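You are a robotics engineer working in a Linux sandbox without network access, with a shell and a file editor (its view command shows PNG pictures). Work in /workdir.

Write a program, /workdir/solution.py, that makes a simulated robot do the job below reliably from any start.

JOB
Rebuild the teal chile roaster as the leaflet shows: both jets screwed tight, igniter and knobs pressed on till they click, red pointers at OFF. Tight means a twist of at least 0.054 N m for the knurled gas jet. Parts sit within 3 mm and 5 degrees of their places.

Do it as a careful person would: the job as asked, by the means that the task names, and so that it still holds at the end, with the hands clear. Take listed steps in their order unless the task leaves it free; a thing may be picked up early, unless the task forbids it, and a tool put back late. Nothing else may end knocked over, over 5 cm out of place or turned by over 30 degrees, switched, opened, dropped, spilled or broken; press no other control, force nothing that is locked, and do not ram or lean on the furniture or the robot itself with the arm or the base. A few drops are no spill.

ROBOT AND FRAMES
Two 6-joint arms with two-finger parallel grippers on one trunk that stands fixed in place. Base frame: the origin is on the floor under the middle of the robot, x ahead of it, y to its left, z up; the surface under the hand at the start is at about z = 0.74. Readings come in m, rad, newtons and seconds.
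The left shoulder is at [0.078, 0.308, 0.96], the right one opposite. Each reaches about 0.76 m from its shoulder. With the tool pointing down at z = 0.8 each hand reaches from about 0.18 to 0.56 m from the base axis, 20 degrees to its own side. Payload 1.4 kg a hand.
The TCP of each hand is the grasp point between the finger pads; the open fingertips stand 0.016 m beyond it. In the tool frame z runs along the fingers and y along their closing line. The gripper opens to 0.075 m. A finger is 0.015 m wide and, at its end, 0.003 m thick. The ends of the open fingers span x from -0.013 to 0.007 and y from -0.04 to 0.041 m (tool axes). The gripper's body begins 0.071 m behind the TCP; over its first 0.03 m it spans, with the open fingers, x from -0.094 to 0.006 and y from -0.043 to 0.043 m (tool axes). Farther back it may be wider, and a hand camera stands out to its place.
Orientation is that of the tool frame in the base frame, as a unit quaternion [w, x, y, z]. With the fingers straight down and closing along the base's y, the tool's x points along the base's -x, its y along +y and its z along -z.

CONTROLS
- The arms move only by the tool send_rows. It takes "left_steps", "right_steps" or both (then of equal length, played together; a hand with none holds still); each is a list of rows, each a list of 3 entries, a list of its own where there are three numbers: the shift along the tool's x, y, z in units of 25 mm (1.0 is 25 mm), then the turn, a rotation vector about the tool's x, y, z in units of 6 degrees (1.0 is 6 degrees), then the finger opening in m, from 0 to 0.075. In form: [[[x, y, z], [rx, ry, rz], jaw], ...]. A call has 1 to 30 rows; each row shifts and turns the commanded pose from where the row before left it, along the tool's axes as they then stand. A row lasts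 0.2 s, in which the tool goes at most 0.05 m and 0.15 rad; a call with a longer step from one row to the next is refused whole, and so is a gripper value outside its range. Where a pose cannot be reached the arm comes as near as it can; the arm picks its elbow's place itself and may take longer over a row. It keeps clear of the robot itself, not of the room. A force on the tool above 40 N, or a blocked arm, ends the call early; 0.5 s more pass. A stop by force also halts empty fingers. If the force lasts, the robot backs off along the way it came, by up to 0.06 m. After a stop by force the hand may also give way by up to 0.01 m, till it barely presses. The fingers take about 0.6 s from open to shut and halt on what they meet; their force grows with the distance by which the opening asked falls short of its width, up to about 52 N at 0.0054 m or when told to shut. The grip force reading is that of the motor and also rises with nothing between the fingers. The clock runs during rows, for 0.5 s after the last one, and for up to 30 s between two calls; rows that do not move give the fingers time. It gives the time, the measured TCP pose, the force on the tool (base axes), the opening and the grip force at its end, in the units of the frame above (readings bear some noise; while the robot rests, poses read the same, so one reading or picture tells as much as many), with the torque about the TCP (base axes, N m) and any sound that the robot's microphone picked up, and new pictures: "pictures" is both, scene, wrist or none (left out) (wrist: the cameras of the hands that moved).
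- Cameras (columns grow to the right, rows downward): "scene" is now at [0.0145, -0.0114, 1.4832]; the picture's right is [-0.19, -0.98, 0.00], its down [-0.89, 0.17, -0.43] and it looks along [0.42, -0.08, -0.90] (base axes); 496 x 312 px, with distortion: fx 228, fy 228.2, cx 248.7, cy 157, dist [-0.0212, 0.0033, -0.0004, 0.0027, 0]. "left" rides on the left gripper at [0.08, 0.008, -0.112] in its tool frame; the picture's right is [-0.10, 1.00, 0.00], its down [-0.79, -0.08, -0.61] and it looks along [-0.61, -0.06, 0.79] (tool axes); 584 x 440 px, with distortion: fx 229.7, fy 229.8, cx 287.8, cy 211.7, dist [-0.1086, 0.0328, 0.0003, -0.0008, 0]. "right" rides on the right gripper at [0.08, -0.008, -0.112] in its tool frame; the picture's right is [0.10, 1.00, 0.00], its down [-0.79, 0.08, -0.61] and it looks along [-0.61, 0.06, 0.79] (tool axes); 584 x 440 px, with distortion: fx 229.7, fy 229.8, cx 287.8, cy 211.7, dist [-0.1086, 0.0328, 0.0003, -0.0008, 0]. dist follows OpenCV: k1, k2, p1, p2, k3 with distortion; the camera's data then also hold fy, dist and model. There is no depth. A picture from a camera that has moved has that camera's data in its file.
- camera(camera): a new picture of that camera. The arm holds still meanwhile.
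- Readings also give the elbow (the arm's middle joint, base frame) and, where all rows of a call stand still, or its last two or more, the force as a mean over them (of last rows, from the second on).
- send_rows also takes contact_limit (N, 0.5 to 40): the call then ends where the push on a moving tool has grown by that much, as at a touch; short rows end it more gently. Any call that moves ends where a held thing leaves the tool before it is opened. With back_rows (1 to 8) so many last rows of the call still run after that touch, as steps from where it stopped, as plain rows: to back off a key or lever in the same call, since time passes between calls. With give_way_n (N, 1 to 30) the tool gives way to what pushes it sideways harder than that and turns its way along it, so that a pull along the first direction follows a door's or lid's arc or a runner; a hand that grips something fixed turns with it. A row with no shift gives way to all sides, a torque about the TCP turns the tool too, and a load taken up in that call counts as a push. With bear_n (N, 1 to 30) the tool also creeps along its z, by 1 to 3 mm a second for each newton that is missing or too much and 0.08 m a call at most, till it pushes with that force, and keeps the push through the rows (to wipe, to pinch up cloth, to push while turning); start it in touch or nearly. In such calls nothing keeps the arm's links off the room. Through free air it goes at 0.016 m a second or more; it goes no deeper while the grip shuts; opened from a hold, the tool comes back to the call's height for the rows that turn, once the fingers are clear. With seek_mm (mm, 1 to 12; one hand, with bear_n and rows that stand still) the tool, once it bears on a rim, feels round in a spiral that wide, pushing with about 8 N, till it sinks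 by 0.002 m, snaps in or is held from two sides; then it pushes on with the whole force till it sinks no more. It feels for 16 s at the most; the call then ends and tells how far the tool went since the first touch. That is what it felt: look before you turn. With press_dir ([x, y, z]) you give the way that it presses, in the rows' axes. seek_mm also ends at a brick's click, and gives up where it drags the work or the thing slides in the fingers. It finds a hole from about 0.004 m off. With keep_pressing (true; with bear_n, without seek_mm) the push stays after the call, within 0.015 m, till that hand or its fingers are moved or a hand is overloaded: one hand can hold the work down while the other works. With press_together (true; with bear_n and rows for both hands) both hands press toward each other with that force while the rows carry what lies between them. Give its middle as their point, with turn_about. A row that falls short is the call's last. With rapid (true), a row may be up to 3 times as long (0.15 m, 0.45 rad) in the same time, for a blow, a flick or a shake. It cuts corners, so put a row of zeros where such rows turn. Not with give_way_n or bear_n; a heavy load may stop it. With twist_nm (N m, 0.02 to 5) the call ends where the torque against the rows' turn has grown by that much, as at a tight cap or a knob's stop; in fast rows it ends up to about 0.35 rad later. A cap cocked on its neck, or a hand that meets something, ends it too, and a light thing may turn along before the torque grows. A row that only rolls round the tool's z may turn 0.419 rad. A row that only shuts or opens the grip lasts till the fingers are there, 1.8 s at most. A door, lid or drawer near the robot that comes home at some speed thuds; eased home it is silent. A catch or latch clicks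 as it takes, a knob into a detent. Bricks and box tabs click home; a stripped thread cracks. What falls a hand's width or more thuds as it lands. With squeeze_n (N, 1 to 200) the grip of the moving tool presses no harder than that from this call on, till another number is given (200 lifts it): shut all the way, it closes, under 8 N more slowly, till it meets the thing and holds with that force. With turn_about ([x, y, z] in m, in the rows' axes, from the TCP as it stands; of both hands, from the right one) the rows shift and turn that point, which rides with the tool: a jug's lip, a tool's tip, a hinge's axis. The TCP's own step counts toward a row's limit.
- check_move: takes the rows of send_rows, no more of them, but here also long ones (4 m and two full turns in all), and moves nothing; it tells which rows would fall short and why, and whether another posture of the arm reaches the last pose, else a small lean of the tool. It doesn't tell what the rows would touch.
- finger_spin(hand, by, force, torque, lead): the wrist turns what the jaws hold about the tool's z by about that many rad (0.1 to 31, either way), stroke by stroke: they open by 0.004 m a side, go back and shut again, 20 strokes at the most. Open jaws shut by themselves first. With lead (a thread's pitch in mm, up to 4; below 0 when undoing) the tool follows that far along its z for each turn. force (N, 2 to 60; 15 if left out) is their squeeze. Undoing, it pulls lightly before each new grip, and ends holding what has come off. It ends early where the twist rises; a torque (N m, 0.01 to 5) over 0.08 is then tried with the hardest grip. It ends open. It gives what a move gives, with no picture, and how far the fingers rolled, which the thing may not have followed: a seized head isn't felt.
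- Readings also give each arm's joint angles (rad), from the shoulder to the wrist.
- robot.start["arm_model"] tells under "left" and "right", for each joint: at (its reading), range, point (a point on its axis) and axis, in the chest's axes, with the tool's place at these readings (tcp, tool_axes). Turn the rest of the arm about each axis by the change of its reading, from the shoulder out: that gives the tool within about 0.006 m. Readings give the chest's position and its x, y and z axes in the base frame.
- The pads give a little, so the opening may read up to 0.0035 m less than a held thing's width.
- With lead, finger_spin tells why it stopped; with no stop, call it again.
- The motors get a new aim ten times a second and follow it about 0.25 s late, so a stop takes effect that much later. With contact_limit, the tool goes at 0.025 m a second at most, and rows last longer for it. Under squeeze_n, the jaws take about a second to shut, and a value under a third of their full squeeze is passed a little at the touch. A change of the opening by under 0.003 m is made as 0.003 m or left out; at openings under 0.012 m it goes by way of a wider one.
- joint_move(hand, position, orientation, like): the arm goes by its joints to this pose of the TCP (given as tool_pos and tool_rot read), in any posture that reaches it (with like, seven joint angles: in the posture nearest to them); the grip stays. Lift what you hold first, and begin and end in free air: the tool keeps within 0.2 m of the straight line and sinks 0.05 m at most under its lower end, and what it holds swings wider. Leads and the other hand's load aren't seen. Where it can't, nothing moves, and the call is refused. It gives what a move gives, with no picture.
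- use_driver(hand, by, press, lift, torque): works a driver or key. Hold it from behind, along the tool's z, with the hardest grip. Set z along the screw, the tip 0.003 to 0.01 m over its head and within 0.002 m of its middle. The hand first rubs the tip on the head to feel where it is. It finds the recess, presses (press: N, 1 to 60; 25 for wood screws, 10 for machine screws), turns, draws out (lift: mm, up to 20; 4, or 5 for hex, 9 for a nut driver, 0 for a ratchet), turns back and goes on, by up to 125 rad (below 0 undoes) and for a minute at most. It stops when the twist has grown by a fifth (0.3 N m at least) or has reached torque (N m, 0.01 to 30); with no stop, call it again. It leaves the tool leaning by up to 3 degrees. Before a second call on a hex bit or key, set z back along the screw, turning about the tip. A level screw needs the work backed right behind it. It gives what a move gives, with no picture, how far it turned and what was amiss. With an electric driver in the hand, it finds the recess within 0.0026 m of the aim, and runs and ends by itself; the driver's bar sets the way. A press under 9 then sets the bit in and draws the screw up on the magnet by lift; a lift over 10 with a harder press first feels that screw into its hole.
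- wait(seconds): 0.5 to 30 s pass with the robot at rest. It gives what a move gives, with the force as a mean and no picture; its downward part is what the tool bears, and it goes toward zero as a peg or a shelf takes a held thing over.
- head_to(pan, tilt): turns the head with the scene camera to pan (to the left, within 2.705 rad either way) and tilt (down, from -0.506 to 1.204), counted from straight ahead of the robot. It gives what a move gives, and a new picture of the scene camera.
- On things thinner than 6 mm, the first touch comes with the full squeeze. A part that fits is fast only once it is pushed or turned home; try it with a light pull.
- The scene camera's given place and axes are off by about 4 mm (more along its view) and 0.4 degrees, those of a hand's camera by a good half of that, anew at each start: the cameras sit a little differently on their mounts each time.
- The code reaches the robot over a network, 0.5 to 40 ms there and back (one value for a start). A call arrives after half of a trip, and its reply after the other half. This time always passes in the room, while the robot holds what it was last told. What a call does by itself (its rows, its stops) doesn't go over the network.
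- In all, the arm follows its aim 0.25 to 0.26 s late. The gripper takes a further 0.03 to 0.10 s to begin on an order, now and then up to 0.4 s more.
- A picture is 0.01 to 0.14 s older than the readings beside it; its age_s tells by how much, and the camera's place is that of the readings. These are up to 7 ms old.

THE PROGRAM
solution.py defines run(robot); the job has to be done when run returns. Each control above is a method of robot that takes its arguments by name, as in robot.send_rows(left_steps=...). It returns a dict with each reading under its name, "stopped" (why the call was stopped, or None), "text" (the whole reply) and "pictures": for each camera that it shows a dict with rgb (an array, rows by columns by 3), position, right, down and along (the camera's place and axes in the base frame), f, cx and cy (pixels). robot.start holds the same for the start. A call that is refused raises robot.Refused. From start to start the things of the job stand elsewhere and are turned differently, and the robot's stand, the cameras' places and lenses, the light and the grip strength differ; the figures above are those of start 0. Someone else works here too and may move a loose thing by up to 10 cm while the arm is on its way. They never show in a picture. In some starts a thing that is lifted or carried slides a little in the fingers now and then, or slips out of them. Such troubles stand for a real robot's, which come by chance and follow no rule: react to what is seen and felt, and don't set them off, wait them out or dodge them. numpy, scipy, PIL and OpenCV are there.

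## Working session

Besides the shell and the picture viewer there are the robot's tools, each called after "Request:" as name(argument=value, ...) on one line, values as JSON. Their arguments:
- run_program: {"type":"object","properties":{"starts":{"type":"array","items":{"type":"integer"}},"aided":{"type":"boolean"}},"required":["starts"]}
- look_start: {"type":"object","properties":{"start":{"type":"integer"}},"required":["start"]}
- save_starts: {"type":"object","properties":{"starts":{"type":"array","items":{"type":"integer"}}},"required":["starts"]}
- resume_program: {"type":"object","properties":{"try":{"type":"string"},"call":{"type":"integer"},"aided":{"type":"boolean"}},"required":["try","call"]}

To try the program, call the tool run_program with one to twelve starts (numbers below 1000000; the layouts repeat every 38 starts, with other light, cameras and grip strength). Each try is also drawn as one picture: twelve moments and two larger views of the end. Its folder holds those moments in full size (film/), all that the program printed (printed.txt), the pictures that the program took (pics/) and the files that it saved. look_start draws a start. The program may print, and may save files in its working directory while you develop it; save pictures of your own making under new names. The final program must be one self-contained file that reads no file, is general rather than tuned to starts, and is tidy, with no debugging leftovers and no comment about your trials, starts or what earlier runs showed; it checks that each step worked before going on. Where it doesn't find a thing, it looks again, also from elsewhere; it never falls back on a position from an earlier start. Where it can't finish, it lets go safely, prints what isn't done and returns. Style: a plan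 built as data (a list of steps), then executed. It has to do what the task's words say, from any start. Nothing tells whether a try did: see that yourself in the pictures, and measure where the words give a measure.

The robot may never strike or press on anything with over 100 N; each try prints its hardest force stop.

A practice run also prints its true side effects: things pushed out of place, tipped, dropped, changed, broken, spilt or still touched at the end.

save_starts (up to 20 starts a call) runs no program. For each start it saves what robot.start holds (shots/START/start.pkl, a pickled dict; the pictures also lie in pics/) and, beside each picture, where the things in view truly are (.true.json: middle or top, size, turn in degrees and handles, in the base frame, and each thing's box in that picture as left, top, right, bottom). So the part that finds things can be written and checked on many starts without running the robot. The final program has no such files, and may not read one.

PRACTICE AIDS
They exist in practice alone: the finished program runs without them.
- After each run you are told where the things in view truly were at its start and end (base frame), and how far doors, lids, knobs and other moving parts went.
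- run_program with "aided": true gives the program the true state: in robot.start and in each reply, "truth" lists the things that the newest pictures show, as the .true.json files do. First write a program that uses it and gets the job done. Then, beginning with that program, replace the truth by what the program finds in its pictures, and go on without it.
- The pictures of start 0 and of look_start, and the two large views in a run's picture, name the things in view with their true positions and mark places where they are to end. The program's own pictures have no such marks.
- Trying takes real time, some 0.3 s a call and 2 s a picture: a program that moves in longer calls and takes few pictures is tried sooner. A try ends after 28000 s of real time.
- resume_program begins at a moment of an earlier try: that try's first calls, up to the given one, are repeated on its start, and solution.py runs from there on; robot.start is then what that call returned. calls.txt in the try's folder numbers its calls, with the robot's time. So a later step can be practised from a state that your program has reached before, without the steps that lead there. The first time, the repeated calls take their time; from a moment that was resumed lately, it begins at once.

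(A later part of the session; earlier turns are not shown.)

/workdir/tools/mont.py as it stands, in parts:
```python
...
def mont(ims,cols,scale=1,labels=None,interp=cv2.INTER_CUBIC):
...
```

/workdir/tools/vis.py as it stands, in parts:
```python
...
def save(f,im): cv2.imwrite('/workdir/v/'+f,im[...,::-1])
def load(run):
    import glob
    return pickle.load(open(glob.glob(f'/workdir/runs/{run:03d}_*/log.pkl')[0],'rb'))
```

View /workdir/v/a.png

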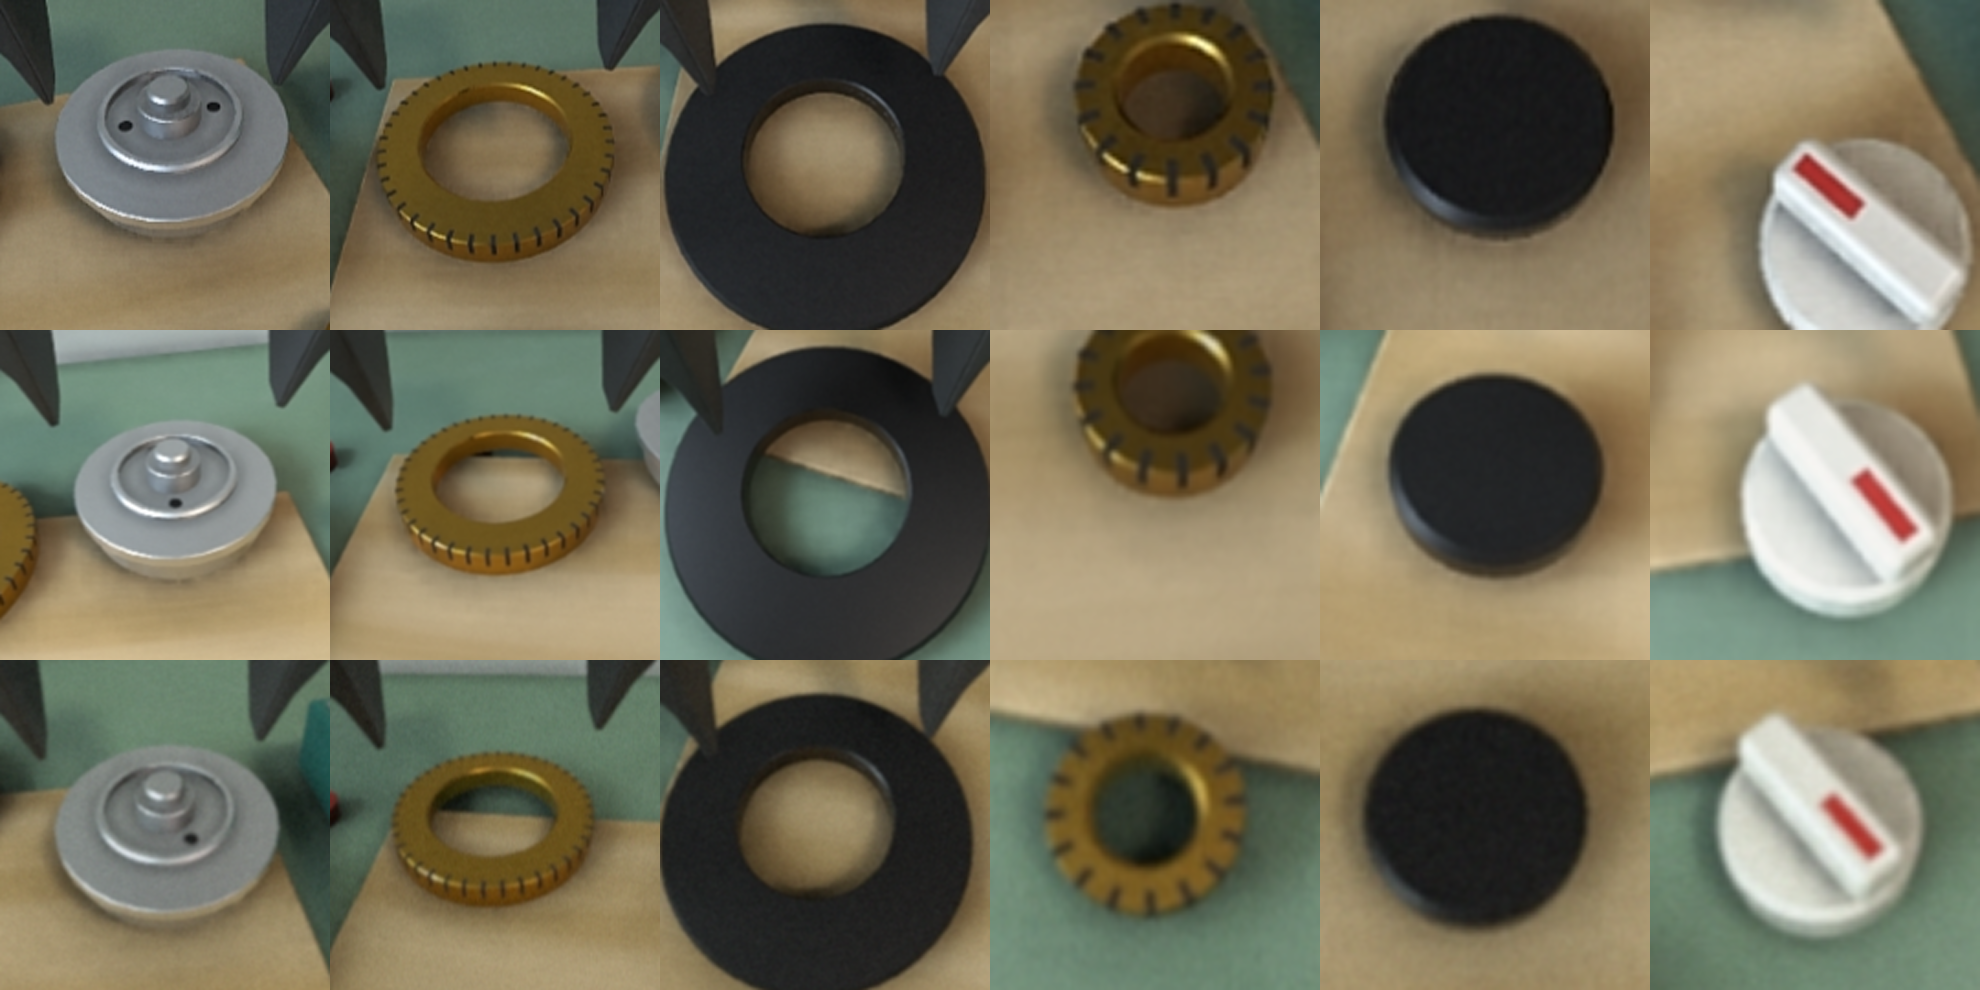

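```bash
cd /workdir; ls; ls tools runs; cat tools/dev.py; cat solution.py
```

```text
pics
runs
shots
solution.py
start0
tools
v
runs:
002_start1
004_start2
005_start2
006_start31
007_start2
008_start2
009_start1
009_start11
009_start25
009_start32
009_start4
009_start9

tools:
__pycache__
dev.py
eng.py
err1.py
err2.py
geo1.pkl
geo1.py
geo2.pkl
geo2.py
mont.py
vis.py
"""development helpers (not part of the final program)"""
import numpy as np, pickle, os, json, cv2
from scipy.spatial.transform import Rotation as Rot
np.set_printoptions(precision=4,suppress=True,linewidth=160)
def R_of(q): return Rot.from_quat([q[1],q[2],q[3],q[0]]).as_matrix()
def quat(R):
    q=Rot.from_matrix(R).as_quat(); return [float(q[3]),float(q[0]),float(q[1]),float(q[2])]
def rv(v): return Rot.from_rotvec(v).as_matrix()
def logm(R): return Rot.from_matrix(R).as_rotvec()
def Rz(d): return rv([0,0,np.radians(d)])
DOWN=np.diag([-1.,1,-1])
J1={'left':np.array([0.06,0.3]),'right':np.array([0.06,-0.3])}
def azim(h,p): d=np.array(p[:2])-J1[h]; return np.degrees(np.arctan2(d[1],d[0]))
def ori(yaw=0,pitch=0,az=None):
    az=yaw if az is None else az
    a=np.radians(az)
    return rv(np.radians(pitch)*np.array([np.sin(a),-np.cos(a),0]))@Rz(yaw)@DOWN
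def min_tilt(h,p,L=0.505):
    d=np.linalg.norm(np.array(p[:2])-J1[h])
    for t in range(0,90):
        a=np.radians(t)
        if np.hypot(d-0.02-0.2403*np.sin(a),p[2]+0.2403*np.cos(a)-0.96)<L: return t
    return 90
IDX=[0,1,3,4,5,6]
class Kin:
    def __init__(s,m):
        s.q0=np.array(m['at'])[IDX]; s.P=np.array(m['point'])[IDX]+[0,0,0.96]; s.A=np.array(m['axis'])[IDX]
        s.A/=np.linalg.norm(s.A,axis=1)[:,None]
        s.p=np.array(m['tcp'])+[0,0,0.96]; s.R=Rot.from_matrix(np.array(m['tool_axes']).T).as_matrix(); s.range=np.array(m['range'])[IDX]
    def fk(s,q):
        R=np.eye(3);t=np.zeros(3);P=[];A=[]
        for i in range(6):
            P.append(R@s.P[i]+t);A.append(R@s.A[i])
            Ri=rv(s.A[i]*(q[i]-s.q0[i])); t=t+R@(s.P[i]-Ri@s.P[i]); R=R@Ri
        p=R@s.p+t;P=np.array(P);A=np.array(A)
        J=np.vstack([np.cross(A,p-P).T,A.T])
        return p,R@s.R,J,P
class Dev:
    def __init__(s,robot):
        s.robot=robot; s.r=robot.start; s.log=[('start',{},robot.start)]; s.n=0
        s.cmd={h:list(s.pose(h)) for h in('left','right')}
        s.jaw={h:s.r[h+'_width'] for h in('left','right')}
        s.truth=robot.start.get('truth')
    def pose(s,h): return np.array(s.r[h+'_tool_pos']),R_of(s.r[h+'_tool_rot'])
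    def call(s,name,**k):
        r=getattr(s.robot,name)(**k); s.n+=1
        s.log.append((name,k,r))
        if 'left_tool_pos' in r: s.r=r
        if r.get('truth'): s.truth=r['truth']
        return r
    def save(s): pickle.dump(s.log,open('log.pkl','wb'))
    def sync(s,h): s.cmd[h]=list(s.pose(h))
    def rows(s,h,p,R,jaw,step=0.03,ang=0.12,n=None):
        p0,R0=s.cmd[h]; p=np.array(p,float)
        w=logm(R0.T@R)
        n=n or int(max(1,np.ceil(np.linalg.norm(p-p0)/step),np.ceil(np.linalg.norm(w)/ang)))
        rows=[];Rc=R0
        for i in range(n):
            rows.append([(Rc.T@(p-p0)/n/0.025).tolist(),(np.degrees(w/n)/6).tolist(),jaw]); Rc=Rc@rv(w/n)
        return rows
    def note(s,r):
        return ' | '.join(l for l in r['text'].split('\n') if not l.startswith(('left_','right_','chest','time_s','head pan','left joints','right joints')))
    def show(s,h,tag=''):
        r=s.r;p,R=s.pose(h)
        print(f"#{s.n} t{r['time_s']:.1f} {tag} {h} p",(p*1000).round(1),'lag',((s.cmd[h][0]-p)*1000).round(1),np.degrees(logm(s.cmd[h][1]@R.T)).round(1),'F',r.get(h+'_mean force',r[h+'_wrist_force']),'T',r[h+'_torque'],'w',r[h+'_width'],'g',r[h+'_grip_force'],s.note(r))
    def go(s,h,p,R=None,jaw=None,pic=None,step=0.03,ang=0.12,hold=1,n=None,tag='go',**k):
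        R=s.cmd[h][1] if R is None else R
        jaw=s.jaw[h] if jaw is None else jaw; s.jaw[h]=jaw
        rows=s.rows(h,p,R,min(jaw,0.075),step,ang,n)+[[[0,0,0],[0,0,0],min(jaw,0.075)]]*hold
        if pic: k['pictures']=pic
        while len(rows)>30:
            s.call('send_rows',**{h+'_steps':rows[:30]}); rows=rows[30:]
        r=s.call('send_rows',**{h+'_steps':rows},**k)
        s.cmd[h]=[np.array(p,float),R]
        s.show(h,tag)
        if r['stopped'] or 'bear_n' in k: s.sync(h)
        return r
    def by(s,h,d,**k): return s.go(h,s.cmd[h][0]+np.array(d),**k)
    def grip(s,h,jaw,**k): return s.go(h,s.cmd[h][0],jaw=jaw,hold=k.pop('hold',0),tag='grip',**k)
    def auto(s,h,p,yaw=None,extra=0,**k):
        az=azim(h,p)
        return s.go(h,p,ori(az if yaw is None else yaw,min_tilt(h,p)+extra,az),**k)
    def things(s,name): return [t for t in s.truth if t['name']==name]

def ik_margin(h,p,R,detail=False):
    """smallest margin (rad) to joint limits; negative when out of reach"""
    z=R[:,2]; w=np.array(p)-0.1664*z-0.044*R[:,0]
    d=w[:2]-J1[h]; az=np.arctan2(d[1],d[0]); e=np.array([np.cos(az),np.sin(az),0]); n=np.array([-e[1],e[0],0])
    side=np.arcsin(np.clip(z@n,-1,1)); pitch=np.arctan2(z@e,-z[2])
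    r=np.hypot(*d)-0.02-0.0739*np.sin(pitch); hh=w[2]-0.96+0.0739*np.cos(pitch)
    D=np.hypot(r,hh); a,b=0.264,0.2522
    if D>a+b: return (a+b-D)*10-0.3
    bend=np.arccos(np.clip((D*D-a*a-b*b)/(2*a*b),-1,1))
    up=np.arctan2(hh,r)+np.arctan2(b*np.sin(bend),a+b*np.cos(bend))
    fore=up-bend
    q2=np.pi/2-up
    q4=fore+np.pi/2-pitch-0.2410
    u=np.array([*(np.sin(pitch)*e[:2]),-np.cos(pitch)]); k=np.cross(u,n)
    roll=np.arctan2(-R[:,0]@np.cross(k,z),-R[:,0]@k)
    m=[bend-0.1,1.53589-abs(q4),1.53-abs(side),2.059-abs(roll),2.05-q2,q2+1.53]
    return (m,np.array([az,q2,bend,q4,side,roll])) if detail else min(m)
def min_tilt(h,p,yaw=None,m=0.06):
    az=azim(h,p)
    for t in range(0,90):
        if ik_margin(h,p,ori(az,t,az))>m: return t
    return 90
import sys; sys.path.insert(0,'/workdir/tools')
from eng import *
def run(robot):
    d=Dev(robot); d.show=lambda *a:None
    F=dict(step=0.045,ang=0.14)
    try:
        d.go('left',[0.25,0.45,0.98],ori(30,10),**F); d.go('right',[0.25,-0.45,0.98],ori(-30,10),**F)
        d.call('head_to',pan=0.0,tilt=0.95)
        T=list(d.truth); get=lambda n:[np.array(t['centre']) for t in T if t['name']==n]
        p,R=roaster_true(d); c=p+R@[-0.035,0,0]
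        h='right'
        def view(h,t,height,lean,yaw=None):
            az=azim(h,t); yaw=az if yaw is None else yaw
            for k in range(40):
                Rt=ori(yaw,lean+k,az); ray=Rt@np.array([-0.34,0,0.94]); cam=np.array(t)-ray*height/-ray[2]
                tp=cam-Rt@[0.08,0,-0.112]
                if ik_margin(h,tp,Rt)>0.08: break
            d.go(h,tp,Rt,pic='wrist',**F)
        view(h,[0.3,-0.3,0.74],0.25,0)
        view(h,c,0.28,10); view(h,c,0.2,10,100); view(h,c,0.2,10,-20)
        view(h,[c[0]-0.12,c[1]-0.27,0.75],0.30,5); view(h,[c[0]+0.05,c[1]-0.32,0.75],0.30,15)
        js=get('knurled gas jet')
        if js: view(h,js[0],0.17,0,0)
        js=get('spark igniter')
        if js: view(h,js[0],0.19,0,0)
        js=get('pan support')
        if js: view(h,js[1],0.19,0,0)
        d.go('right',[0.25,-0.45,0.98],ori(-30,10),**F)
        h='left'
        view(h,[0.3,0.3,0.74],0.25,0)
        view(h,c,0.28,10); view(h,c,0.2,10,-100)
        view(h,[0.43,c[1]+0.28,0.75],0.32,0); view(h,[0.66,c[1]+0.28,0.75],0.30,15)
        for n in('burner body','large flame ring','large flame cover','small flame ring','small flame cover','gas knob'):
            js=get(n)
            if js: view(h,js[0],0.16,0)
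    finally: d.save()
```

```bash
cd /workdir; cat tools/vis.py; cat tools/eng.py; cat tools/mont.py; cat tools/err2.py
```

```text
import numpy as np, cv2, pickle
from dev import *
from mont import mont
class Cam:
    def __init__(s,pic):
        s.rgb=pic['rgb']; s.p=np.array(pic['position'],float)
        s.R=Rot.from_matrix(np.array([pic['right'],pic['down'],pic['along']]).T).as_matrix()
        s.f=np.array([pic['f'],pic.get('fy',pic['f'])]); s.c=np.array([pic['cx'],pic['cy']]); s.d=np.array(pic.get('dist',np.zeros(5)),float)
    def proj(s,X,p=None,R=None):
        Y=(np.asarray(X,float)-(s.p if p is None else p))@(s.R if R is None else R)
        z=np.maximum(Y[...,2],1e-3); x=Y[...,0]/z; y=Y[...,1]/z; r2=x*x+y*y
        k1,k2,p1,p2,k3=s.d; g=1+r2*(k1+r2*(k2+r2*k3))
        return np.stack([x*g+2*p1*x*y+p2*(r2+2*x*x),y*g+p1*(r2+2*y*y)+2*p2*x*y],-1)*s.f+s.c
    def ray(s,uv):
        uv=np.asarray(uv,float); K=np.array([[s.f[0],0,s.c[0]],[0,s.f[1],s.c[1]],[0,0,1]])
        n=cv2.undistortPointsIter(uv.reshape(-1,1,2),K,s.d,None,None,(3,30,1e-9)).reshape(uv.shape)
        return np.concatenate([n,np.ones(n.shape[:-1]+(1,))],-1)@s.R.T
    def onz(s,uv,z):
        r=s.ray(uv); return s.p+r*((z-s.p[2])/r[...,2])[...,None]
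    def top(s,x0,x1,y0,y1,z,res):
        xs=np.arange(x1,x0,-res); ys=np.arange(y1,y0,-res)
        X=np.stack(np.broadcast_arrays(xs[:,None],ys[None,:],z),-1)
        uv=s.proj(X).astype(np.float32)
        return cv2.remap(s.rgb,uv[...,0],uv[...,1],cv2.INTER_CUBIC)
def grid(im,x0,x1,y0,y1,res,step=0.02):
    im=im.copy();o=im.copy()
    for x in np.arange(np.ceil(x0/step)*step,x1,step):
        r=int(round((x1-x)/res)); cv2.line(o,(0,r),(im.shape[1],r),(255,255,0),1); cv2.putText(im,f'{x*1000:.0f}',(0,r),0,0.4,(255,255,0));cv2.putText(o,f'{x*1000:.0f}',(0,r),0,0.4,(255,255,0))
    for y in np.arange(np.ceil(y0/step)*step,y1,step):
        c=int(round((y1-y)/res)); cv2.line(o,(c,0),(c,im.shape[0]),(255,255,0),1); cv2.putText(im,f'{y*1000:.0f}',(c,10),0,0.35,(255,255,0));cv2.putText(o,f'{y*1000:.0f}',(c,10),0,0.35,(255,255,0))
    return cv2.addWeighted(im,0.75,o,0.25,0)
def save(f,im): cv2.imwrite('/workdir/v/'+f,im[...,::-1])
def load(run):
    import glob
    return pickle.load(open(glob.glob(f'/workdir/runs/{run:03d}_*/log.pkl')[0],'rb'))
import numpy as np, cv2
from vis import *
def channels(rgb):
    f=cv2.GaussianBlur(rgb.astype(np.float32),(0,0),0.7); r,g,b=f[...,0],f[...,1],f[...,2]
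    s=(r+g+b)/3+12
    return np.dstack([np.log(s),(g+b-2*r)/(2*s),(r+0.5*g-1.5*b)/(1.5*s),(r-g)/s]).astype(np.float32)
LUM,TEAL,GOLD,RED=range(4)
def seg(a,b,kind,step=0.004):
    a,b=np.array(a,float),np.array(b,float); n=max(1,int(round(np.linalg.norm(b-a)/step))) if np.isscalar(step) and step<1 else int(step)
    t=(np.arange(n)+0.5)/n
    return np.hstack([a+t[:,None]*(b-a),np.tile((b-a)/np.linalg.norm(b-a),(n,1)),np.tile(kind,(n,1))])
def circ(c,r,kind,n,ry=None):
    a=(np.arange(n)+.5)*2*np.pi/n; z=0*a; ry=ry or r
    T=np.c_[-r*np.sin(a),ry*np.cos(a),z]
    return np.hstack([np.array(c)+np.c_[r*np.cos(a),ry*np.sin(a),z],T/np.linalg.norm(T,axis=1)[:,None],np.tile(kind,(n,1))])
def poly(P,kind,ns): return np.vstack([seg(P[i],P[(i+1)%len(P)],kind,ns[i]) for i in range(len(P))])
# kind = (channel, order, sign): sign>0: the channel is higher on the left of the tangent (inside of a CCW loop)
def measure(cam,ch,X,T,K,L,mask=None):
    u=cam.proj(X); t=cam.proj(X+1e-4*T)-u; tl=np.linalg.norm(t,axis=1); t/=tl[:,None]+1e-12
    n=np.c_[t[:,1],-t[:,0]]
    s=np.arange(-L-2,L+2.01,0.5)
    prof=0
    for k in(-1,0,1):
        P=(u[:,None]+s[None,:,None]*n[:,None]+k*0.8*t[:,None]).astype(np.float32)
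        prof=prof+cv2.remap(ch,P[...,0],P[...,1],cv2.INTER_LINEAR,borderMode=cv2.BORDER_REPLICATE)/3
    prof=prof[np.arange(len(X)),:,K[:,0].astype(int)]
    d1=prof[:,5:-1]-prof[:,1:-5]; d2=prof[:,3:-3]-0.5*(prof[:,6:]+prof[:,:-6])
    r=np.where(K[:,1:2]==1,d1,d2); r=np.where(K[:,2:3]==0,abs(r),r*K[:,2:3]); ss=s[3:-3]
    peak=(r[:,1:-1]>=r[:,:-2])&(r[:,1:-1]>r[:,2:])
    sc=np.where(peak,r[:,1:-1]*np.exp(-0.5*(ss[1:-1]/(0.7*L))**2),0); i=sc.argmax(1)+1; a=np.arange(len(X))
    y0,y1,y2=r[a,i-1],r[a,i],r[a,i+1]
    off=ss[i]+0.25*(y0-y2)/np.minimum(y0-2*y1+y2,-1e-9)
    H,W=ch.shape[:2]
    Y=(X-cam.p)@cam.R
    vis=(u[:,0]>3)&(u[:,0]<W-4)&(u[:,1]>3)&(u[:,1]<H-4)&(Y[:,2]>0.02)&(np.hypot(Y[:,0],Y[:,1])<1.9*Y[:,2])
    if mask is not None:
        ui=np.clip(u.round().astype(int),0,[W-1,H-1]); vis&=~mask[ui[:,1],ui[:,0]]
    w=np.where(vis&(sc.max(1)>0),np.clip(y1/0.15,0,1)**2,0)
    return u,n,np.where(w>0,off,0),w,vis
def fit(cam,ch,M,p,R,sig,Ls=(8,5,3,2,2),mask=None):
    """apparent pose (p,R) of model M"""
    p0,R0=p.copy(),R.copy(); W0=np.diag(1/np.array(sig)**2)
    for L in Ls:
        m=M(R.T@(cam.p-p)) if callable(M) else M
        X=m[:,:3]@R.T+p
        u,n,off,w,vis=measure(cam,ch,X,m[:,3:6]@R.T,m[:,6:9],L,mask)
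        g=np.stack([((cam.proj(X+1e-4*e)-u)*n).sum(1)/1e-4 for e in np.eye(3)],1)
        J=np.hstack([g,np.cross(X-p,g)]); x=np.zeros(6); e0=np.r_[p-p0,logm(R@R0.T)]
        for it in range(6):
            res=off-J@x; c=max(0.6,L*0.6*0.7**it); ww=w/(1+(res/c)**2)**2
            A=J.T@(J*ww[:,None])
            x=np.linalg.solve(A+W0,J.T@(ww*off)-W0@e0)
        p=p+x[:3]; R=rv(x[3:])@R
    res=off-J@x
    return p,R,dict(m=m,u=u,n=n,off=off,w=w,ww=ww,vis=vis,res=res,A=A,score=(w*(abs(res)<1)).sum()/max(1,vis.sum()))
def draw(cam,m,p,R,info=None,scale=2):
    im=cv2.resize(cam.rgb,None,fx=scale,fy=scale,interpolation=cv2.INTER_CUBIC)
    X=m[:,:3]@R.T+p; u=cam.proj(X)
    for i,q in enumerate(u):
        if not np.isfinite(q).all() or abs(q).max()>2000: continue
        col=(255,0,255)
        if info is not None:
            if not info['vis'][i]: continue
            col=(0,255,0) if info['w'][i]>0.2 and abs(info['res'][i])<1 else (255,0,0)
        cv2.circle(im,tuple((((q+.5)*scale-.5)*8).round().astype(int)),6,col,-1,cv2.LINE_AA,3)
    return im
G0=dict(pf=-0.100,pb=0.100,pw=0.119,ro=0.046,ri=0.042,rh=0.007,ix=-0.078,ih=0.009,ir=0.0035,iR=0.009,s0=0.092,s1=0.118,sw=0.0046,sh=0.016,vx=-0.14,vy=0.056,wr=0.008,wh=0.002,pz=0.0,
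        ox=-0.110,oy=0.0,oh=0.0031,hx=0.0005,hy=0.032,hh=0.0046,lx=0.0005,ly=-0.032,lh=0.003)
def roaster(g):
    M=[poly([[g['pf'],-g['pw'],g['pz']],[g['pb'],-g['pw'],g['pz']],[g['pb'],g['pw'],g['pz']],[g['pf'],g['pw'],g['pz']]],(TEAL,1,-1),[30,36,30,60])]
    M+=[circ([0,0,g['rh']],g['ro'],(LUM,1,0),48),circ([0,0,g['rh']],g['ri'],(LUM,1,0),48),circ([g['ix'],0,g['ih']],g['ir'],(LUM,1,-1),10),circ([g['ix'],0,g['ih']],g['iR'],(LUM,1,0),16)]
    for a in (45,135,225,315):
        P=np.array([[g['s0'],-g['sw'],g['sh']],[g['s1'],-g['sw'],g['sh']],[g['s1'],g['sw'],g['sh']],[g['s0'],g['sw'],g['sh']]])@Rz(a).T
        M.append(poly(P,(LUM,1,-1),[8,3,8,3]))
    for s in(1,-1):
        y=s*g['vy']
        M.append(circ([g['vx'],y,g['wh']],g['wr'],(GOLD,1,1),16))
        k=(LUM,2,1)
        x,yy,h=g['vx']+g['hx'],y+g['hy'],g['hh']
        for d in(0.0058,-0.0008,-0.0058): M.append(seg([x-h,yy+d,0],[x+h,yy+d,0],k,3))
        M.append(seg([x,yy+0.004,0],[x,yy+0.001,0],k,2))
        x,yy,h=g['vx']+g['lx'],y+g['ly'],g['lh']
        M+=[seg([x-h,yy+0.006,0],[x+h,yy+0.006,0],k,2),seg([x-h,yy+0.005,0],[x-h,yy+0.001,0],k,2),circ([x,yy-0.0035,0],h,k,8)]
        x,yy,h=g['ox'],y+g['oy'],g['oh']
        M.append(circ([x,yy+0.007,0],h,k,8))
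        for d in(0.0005,-0.0065): M+=[seg([x-h,yy+d,0],[x+h,yy+d,0],k,2),seg([x+h,yy+d-.001,0],[x+h,yy+d-0.0045,0],k,2)]
    return np.vstack(M)
def coarse(cam,ch,m,p,R,rng,mask=None,step=0.003):
    best=[]
    for dx in np.arange(-rng,rng+1e-6,step):
        for dy in np.arange(-rng,rng+1e-6,step):
            X=m[:,:3]@R.T+p+[dx,dy,0]
            u,n,off,w,vis=measure(cam,ch,X,m[:,3:6]@R.T,m[:,6:9],3,mask)
            best.append(((w*(m[:,8]!=0)).sum(),dx,dy))
    best.sort(reverse=True); return [p+[b[1],b[2],0] for b in best[:6]]
def dark_mask(cam):
    d=(cv2.GaussianBlur(cam.rgb,(0,0),1).astype(int)); m=((d.max(2)<95)&(np.ptp(d,axis=2)<16)).astype(np.uint8); m[:185]=0
    m=cv2.morphologyEx(m,cv2.MORPH_OPEN,np.ones((5,5),np.uint8))
    n,lab=cv2.connectedComponents(m); keep=np.isin(lab,np.unique(lab[300:,150:450]))&(lab>0)
    return cv2.dilate(keep.astype(np.uint8),np.ones((9,9),np.uint8))>0
G1={k:v/1000 for k,v in {'pf': -99.15, 'pb': 104.31, 'pw': 118.1, 'ro': 45.06, 'ri': 40.23, 'rh': 6.6, 'ix': -75.12, 'ih': 8.73, 'ir': 2.82, 'iR': 9.4, 's0': 89.58, 's1': 113.73, 'sw': 3.75, 'sh': 16.28, 'vx': -139.77, 'vy': 56.0, 'wr': 6.91, 'wh': 0.34, 'pz': -0.68, 'ox': -108.69, 'oy': 0.11, 'oh': 3.16, 'hx': 2.48, 'hy': 31.82, 'hh': 4.6, 'lx': 2.3, 'ly': -31.52, 'lh': 2.87}.items()}
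M1=roaster(G1)
def roaster_true(d):
    t=d.things('chile roaster')[0]; R=Rz(t['yaw']+90)
    return np.array([t['centre'][0],t['centre'][1],0.80])+R@[0.027,0,0],R
def locate(pic,p,R,rng=0.028):
    cam=Cam(pic); ch=channels(cam.rgb); mask=dark_mask(cam); best=None
    for p1 in (coarse(cam,ch,M1,p,R,rng,mask,0.004) if rng else [p]):
        f=fit(cam,ch,M1,p1,R,[.01]*3+[.05]*3,(10,8,6,4,3,2,2),mask)
        if best is None or f[2]['score']>best[2]['score']: best=f
    print('   roaster',(best[0]*1000).round(1),np.degrees(logm(best[1])).round(1),round(best[2]['score'],2),best[2]['vis'].sum())
    return best[:2]
import sys,cv2,numpy as np
def mont(ims,cols,scale=1,labels=None,interp=cv2.INTER_CUBIC):
    ims=[cv2.resize(i,None,fx=scale,fy=scale,interpolation=interp if scale>=1 else cv2.INTER_AREA) for i in ims]
    h=max(i.shape[0] for i in ims);w=max(i.shape[1] for i in ims)
    rows=(len(ims)+cols-1)//cols
    o=np.zeros((rows*h,cols*w,3),np.uint8)
    for k,i in enumerate(ims):
        if i.ndim==2:i=cv2.cvtColor(i,cv2.COLOR_GRAY2BGR)
        r,c=divmod(k,cols);o[r*h:r*h+i.shape[0],c*w:c*w+i.shape[1]]=i
        if labels: cv2.putText(o,str(labels[k]),(c*w+4,r*h+14),0,0.5,(0,255,255),1)
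    return o
if __name__=='__main__':
    out,cols,scale=sys.argv[1],int(sys.argv[2]),float(sys.argv[3])
    fs=sys.argv[4:]
    cv2.imwrite(out,mont([cv2.imread(f) for f in fs],cols,scale,[f[-28:] for f in fs]))
from eng import *
from scipy.optimize import least_squares
import sys
g,V=pickle.load(open('geo2.pkl','rb'))
Ls={r:load(r) for r in(5,6)}
for name,sig in dict(joint=[.03]*6+[1e-6]*3+[.002]*3+[.004]*3+[1e-6]*3, tool=[1e-6]*6+[.004]*3+[.005]*3+[.05]*3+[1e-6]*3,
     both=[.02]*6+[.003]*3+[.004]*3+[.04]*3+[1e-6]*3, flex=[.02]*6+[.003]*3+[.004]*3+[.04]*3+[.03]*3).items():
  sig=np.array(sig)
  for run in(5,6):
   for h in('right','left'):
    K=Kin(Ls[run][0][2]['arm_model'][h]); A=[];b=[]
    for p,R,rr,i,hh in V:
        if rr!=run or hh!=h or (run,i) in((6,5),(5,10),(5,2),(6,9),(6,25),(5,6),(6,18)): continue
        r=Ls[run][i][2]; q=np.array(r[h+'_joint angles'])[IDX]
        tp,tR=np.array(r[h+'_tool_pos']),R_of(r[h+'_tool_rot'])
        Rc=R.T; o=np.array([0.6,0,0.8]); e=np.r_[o+Rc@(tp-p)-tp,logm(Rc)]
        _,_,J,P=K.fk(q); Z=np.zeros((3,3))
        lev=[np.linalg.norm((P[3]-P[1])[:2]),np.linalg.norm((P[3]-P[2])[:2]),J[2,3]]
        A.append(np.hstack([J,np.vstack([np.eye(3),Z]),np.vstack([tR,Z]),np.vstack([Z,tR]),J[:,1:4]*np.array(lev)/0.3]));b.append(e)
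    w=np.tile([1/.0007]*3+[1/.004]*3,len(A)); A=np.vstack(A);b=np.concatenate(b)
    x=np.linalg.solve((A.T*w*w)@A+np.diag(1/sig**2),(A.T*w*w)@b); res=(b-A@x).reshape(-1,6)
    print(name,run,h,len(res),'rms',(res[:,:3].std(0)*1000).round(1),np.degrees(res[:,3:].std(0)).round(2),'dq',np.degrees(x[:6]).round(1),(x[6:12]*1000).round(1),np.degrees(x[12:]).round(1))
```

View /workdir/start0/pics/000_scene.png

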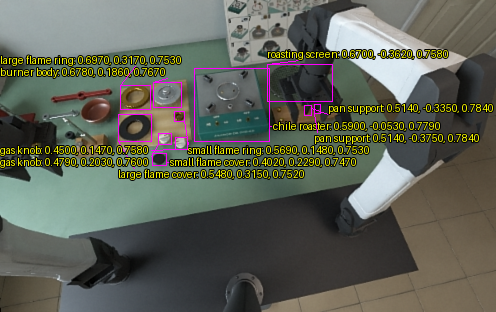

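```bash
cd /workdir/tools; cat > /tmp/a.py <<'E'
import sys; sys.path.insert(0,'/workdir/tools')
from vis import *
L=pickle.load(open('/workdir/runs/009_start1/log.pkl','rb'))
ims=[]
for i in range(19,25):
    r=L[i][2]; pic=r['pictures']['left']; ims.append(pic['rgb'][0:260,130:450])
save('a.png',mont(ims,3,2))
for t in L[3][2]['truth']: print(t)
E
python /tmp/a.py
```

```text
{'name': 'chile roaster', 'centre': [0.61, 0.001, 0.779], 'size': [0.25, 0.296, 0.077], 'yaw': -90.0, 'tilt': 0, 'foot_top_z': [0.74, 0.817]}
{'name': 'burner body', 'centre': [0.763, 0.207, 0.767], 'size': [0.112, 0.112, 0.043], 'yaw': -91.0, 'tilt': 7, 'foot_top_z': [0.739, 0.796]}
{'name': 'large flame ring', 'centre': [0.718, 0.36, 0.753], 'size': [0.112, 0.112, 0.014], 'yaw': -88.0, 'tilt': 0, 'foot_top_z': [0.746, 0.76]}
{'name': 'large flame cover', 'centre': [0.548, 0.365, 0.752], 'size': [0.12, 0.12, 0.012], 'yaw': -90.0, 'tilt': 0, 'foot_top_z': [0.746, 0.758]}
{'name': 'small flame ring', 'centre': [0.6, 0.181, 0.753], 'size': [0.038, 0.036, 0.014], 'yaw': 127.0, 'tilt': 0, 'foot_top_z': [0.746, 0.76]}
{'name': 'small flame cover', 'centre': [0.401, 0.355, 0.747], 'size': [0.044, 0.044, 0.014], 'yaw': -110.0, 'tilt': 0, 'foot_top_z': [0.74, 0.754]}
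{'name': 'pan support', 'centre': [0.514, -0.285, 0.784], 'size': [0.062, 0.008, 0.077], 'yaw': -180.0, 'tilt': 0, 'foot_top_z': [0.746, 0.823]}
{'name': 'pan support', 'centre': [0.514, -0.325, 0.784], 'size': [0.062, 0.008, 0.077], 'yaw': -180.0, 'tilt': 0, 'foot_top_z': [0.746, 0.823]}
{'name': 'pan support', 'centre': [0.514, -0.365, 0.784], 'size': [0.062, 0.008, 0.077], 'yaw': -180.0, 'tilt': 0, 'foot_top_z': [0.746, 0.823]}
{'name': 'pan support', 'centre': [0.514, -0.405, 0.784], 'size': [0.062, 0.008, 0.077], 'yaw': -180.0, 'tilt': 0, 'foot_top_z': [0.746, 0.823]}
{'name': 'roasting screen', 'centre': [0.672, -0.3, 0.758], 'size': [0.272, 0.2, 0.036], 'yaw': -90.0, 'tilt': 0, 'foot_top_z': [0.74, 0.776], 'handles': [[0.672, -0.399, 0.766]]}
{'name': 'knurled gas jet', 'centre': [0.472, -0.185, 0.77], 'size': [0.015, 0.015, 0.016], 'yaw': -90.0, 'tilt': 0, 'foot_top_z': [0.762, 0.777]}
{'name': 'knurled gas jet', 'centre': [0.518, -0.185, 0.77], 'size': [0.015, 0.015, 0.016], 'yaw': -90.0, 'tilt': 0, 'foot_top_z': [0.762, 0.777]}
{'name': 'spark igniter', 'centre': [0.443, -0.264, 0.746], 'size': [0.012, 0.012, 0.032], 'yaw': 89.0, 'tilt': 90, 'foot_top_z': [0.74, 0.752]}
{'name': 'gas knob', 'centre': [0.524, 0.19, 0.76], 'size': [0.04, 0.038, 0.028], 'yaw': -151.0, 'tilt': 0, 'foot_top_z': [0.746, 0.774]}
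{'name': 'gas knob', 'centre': [0.495, 0.259, 0.76], 'size': [0.04, 0.038, 0.028], 'yaw': -125.0, 'tilt': 0, 'foot_top_z': [0.746, 0.774]}
```

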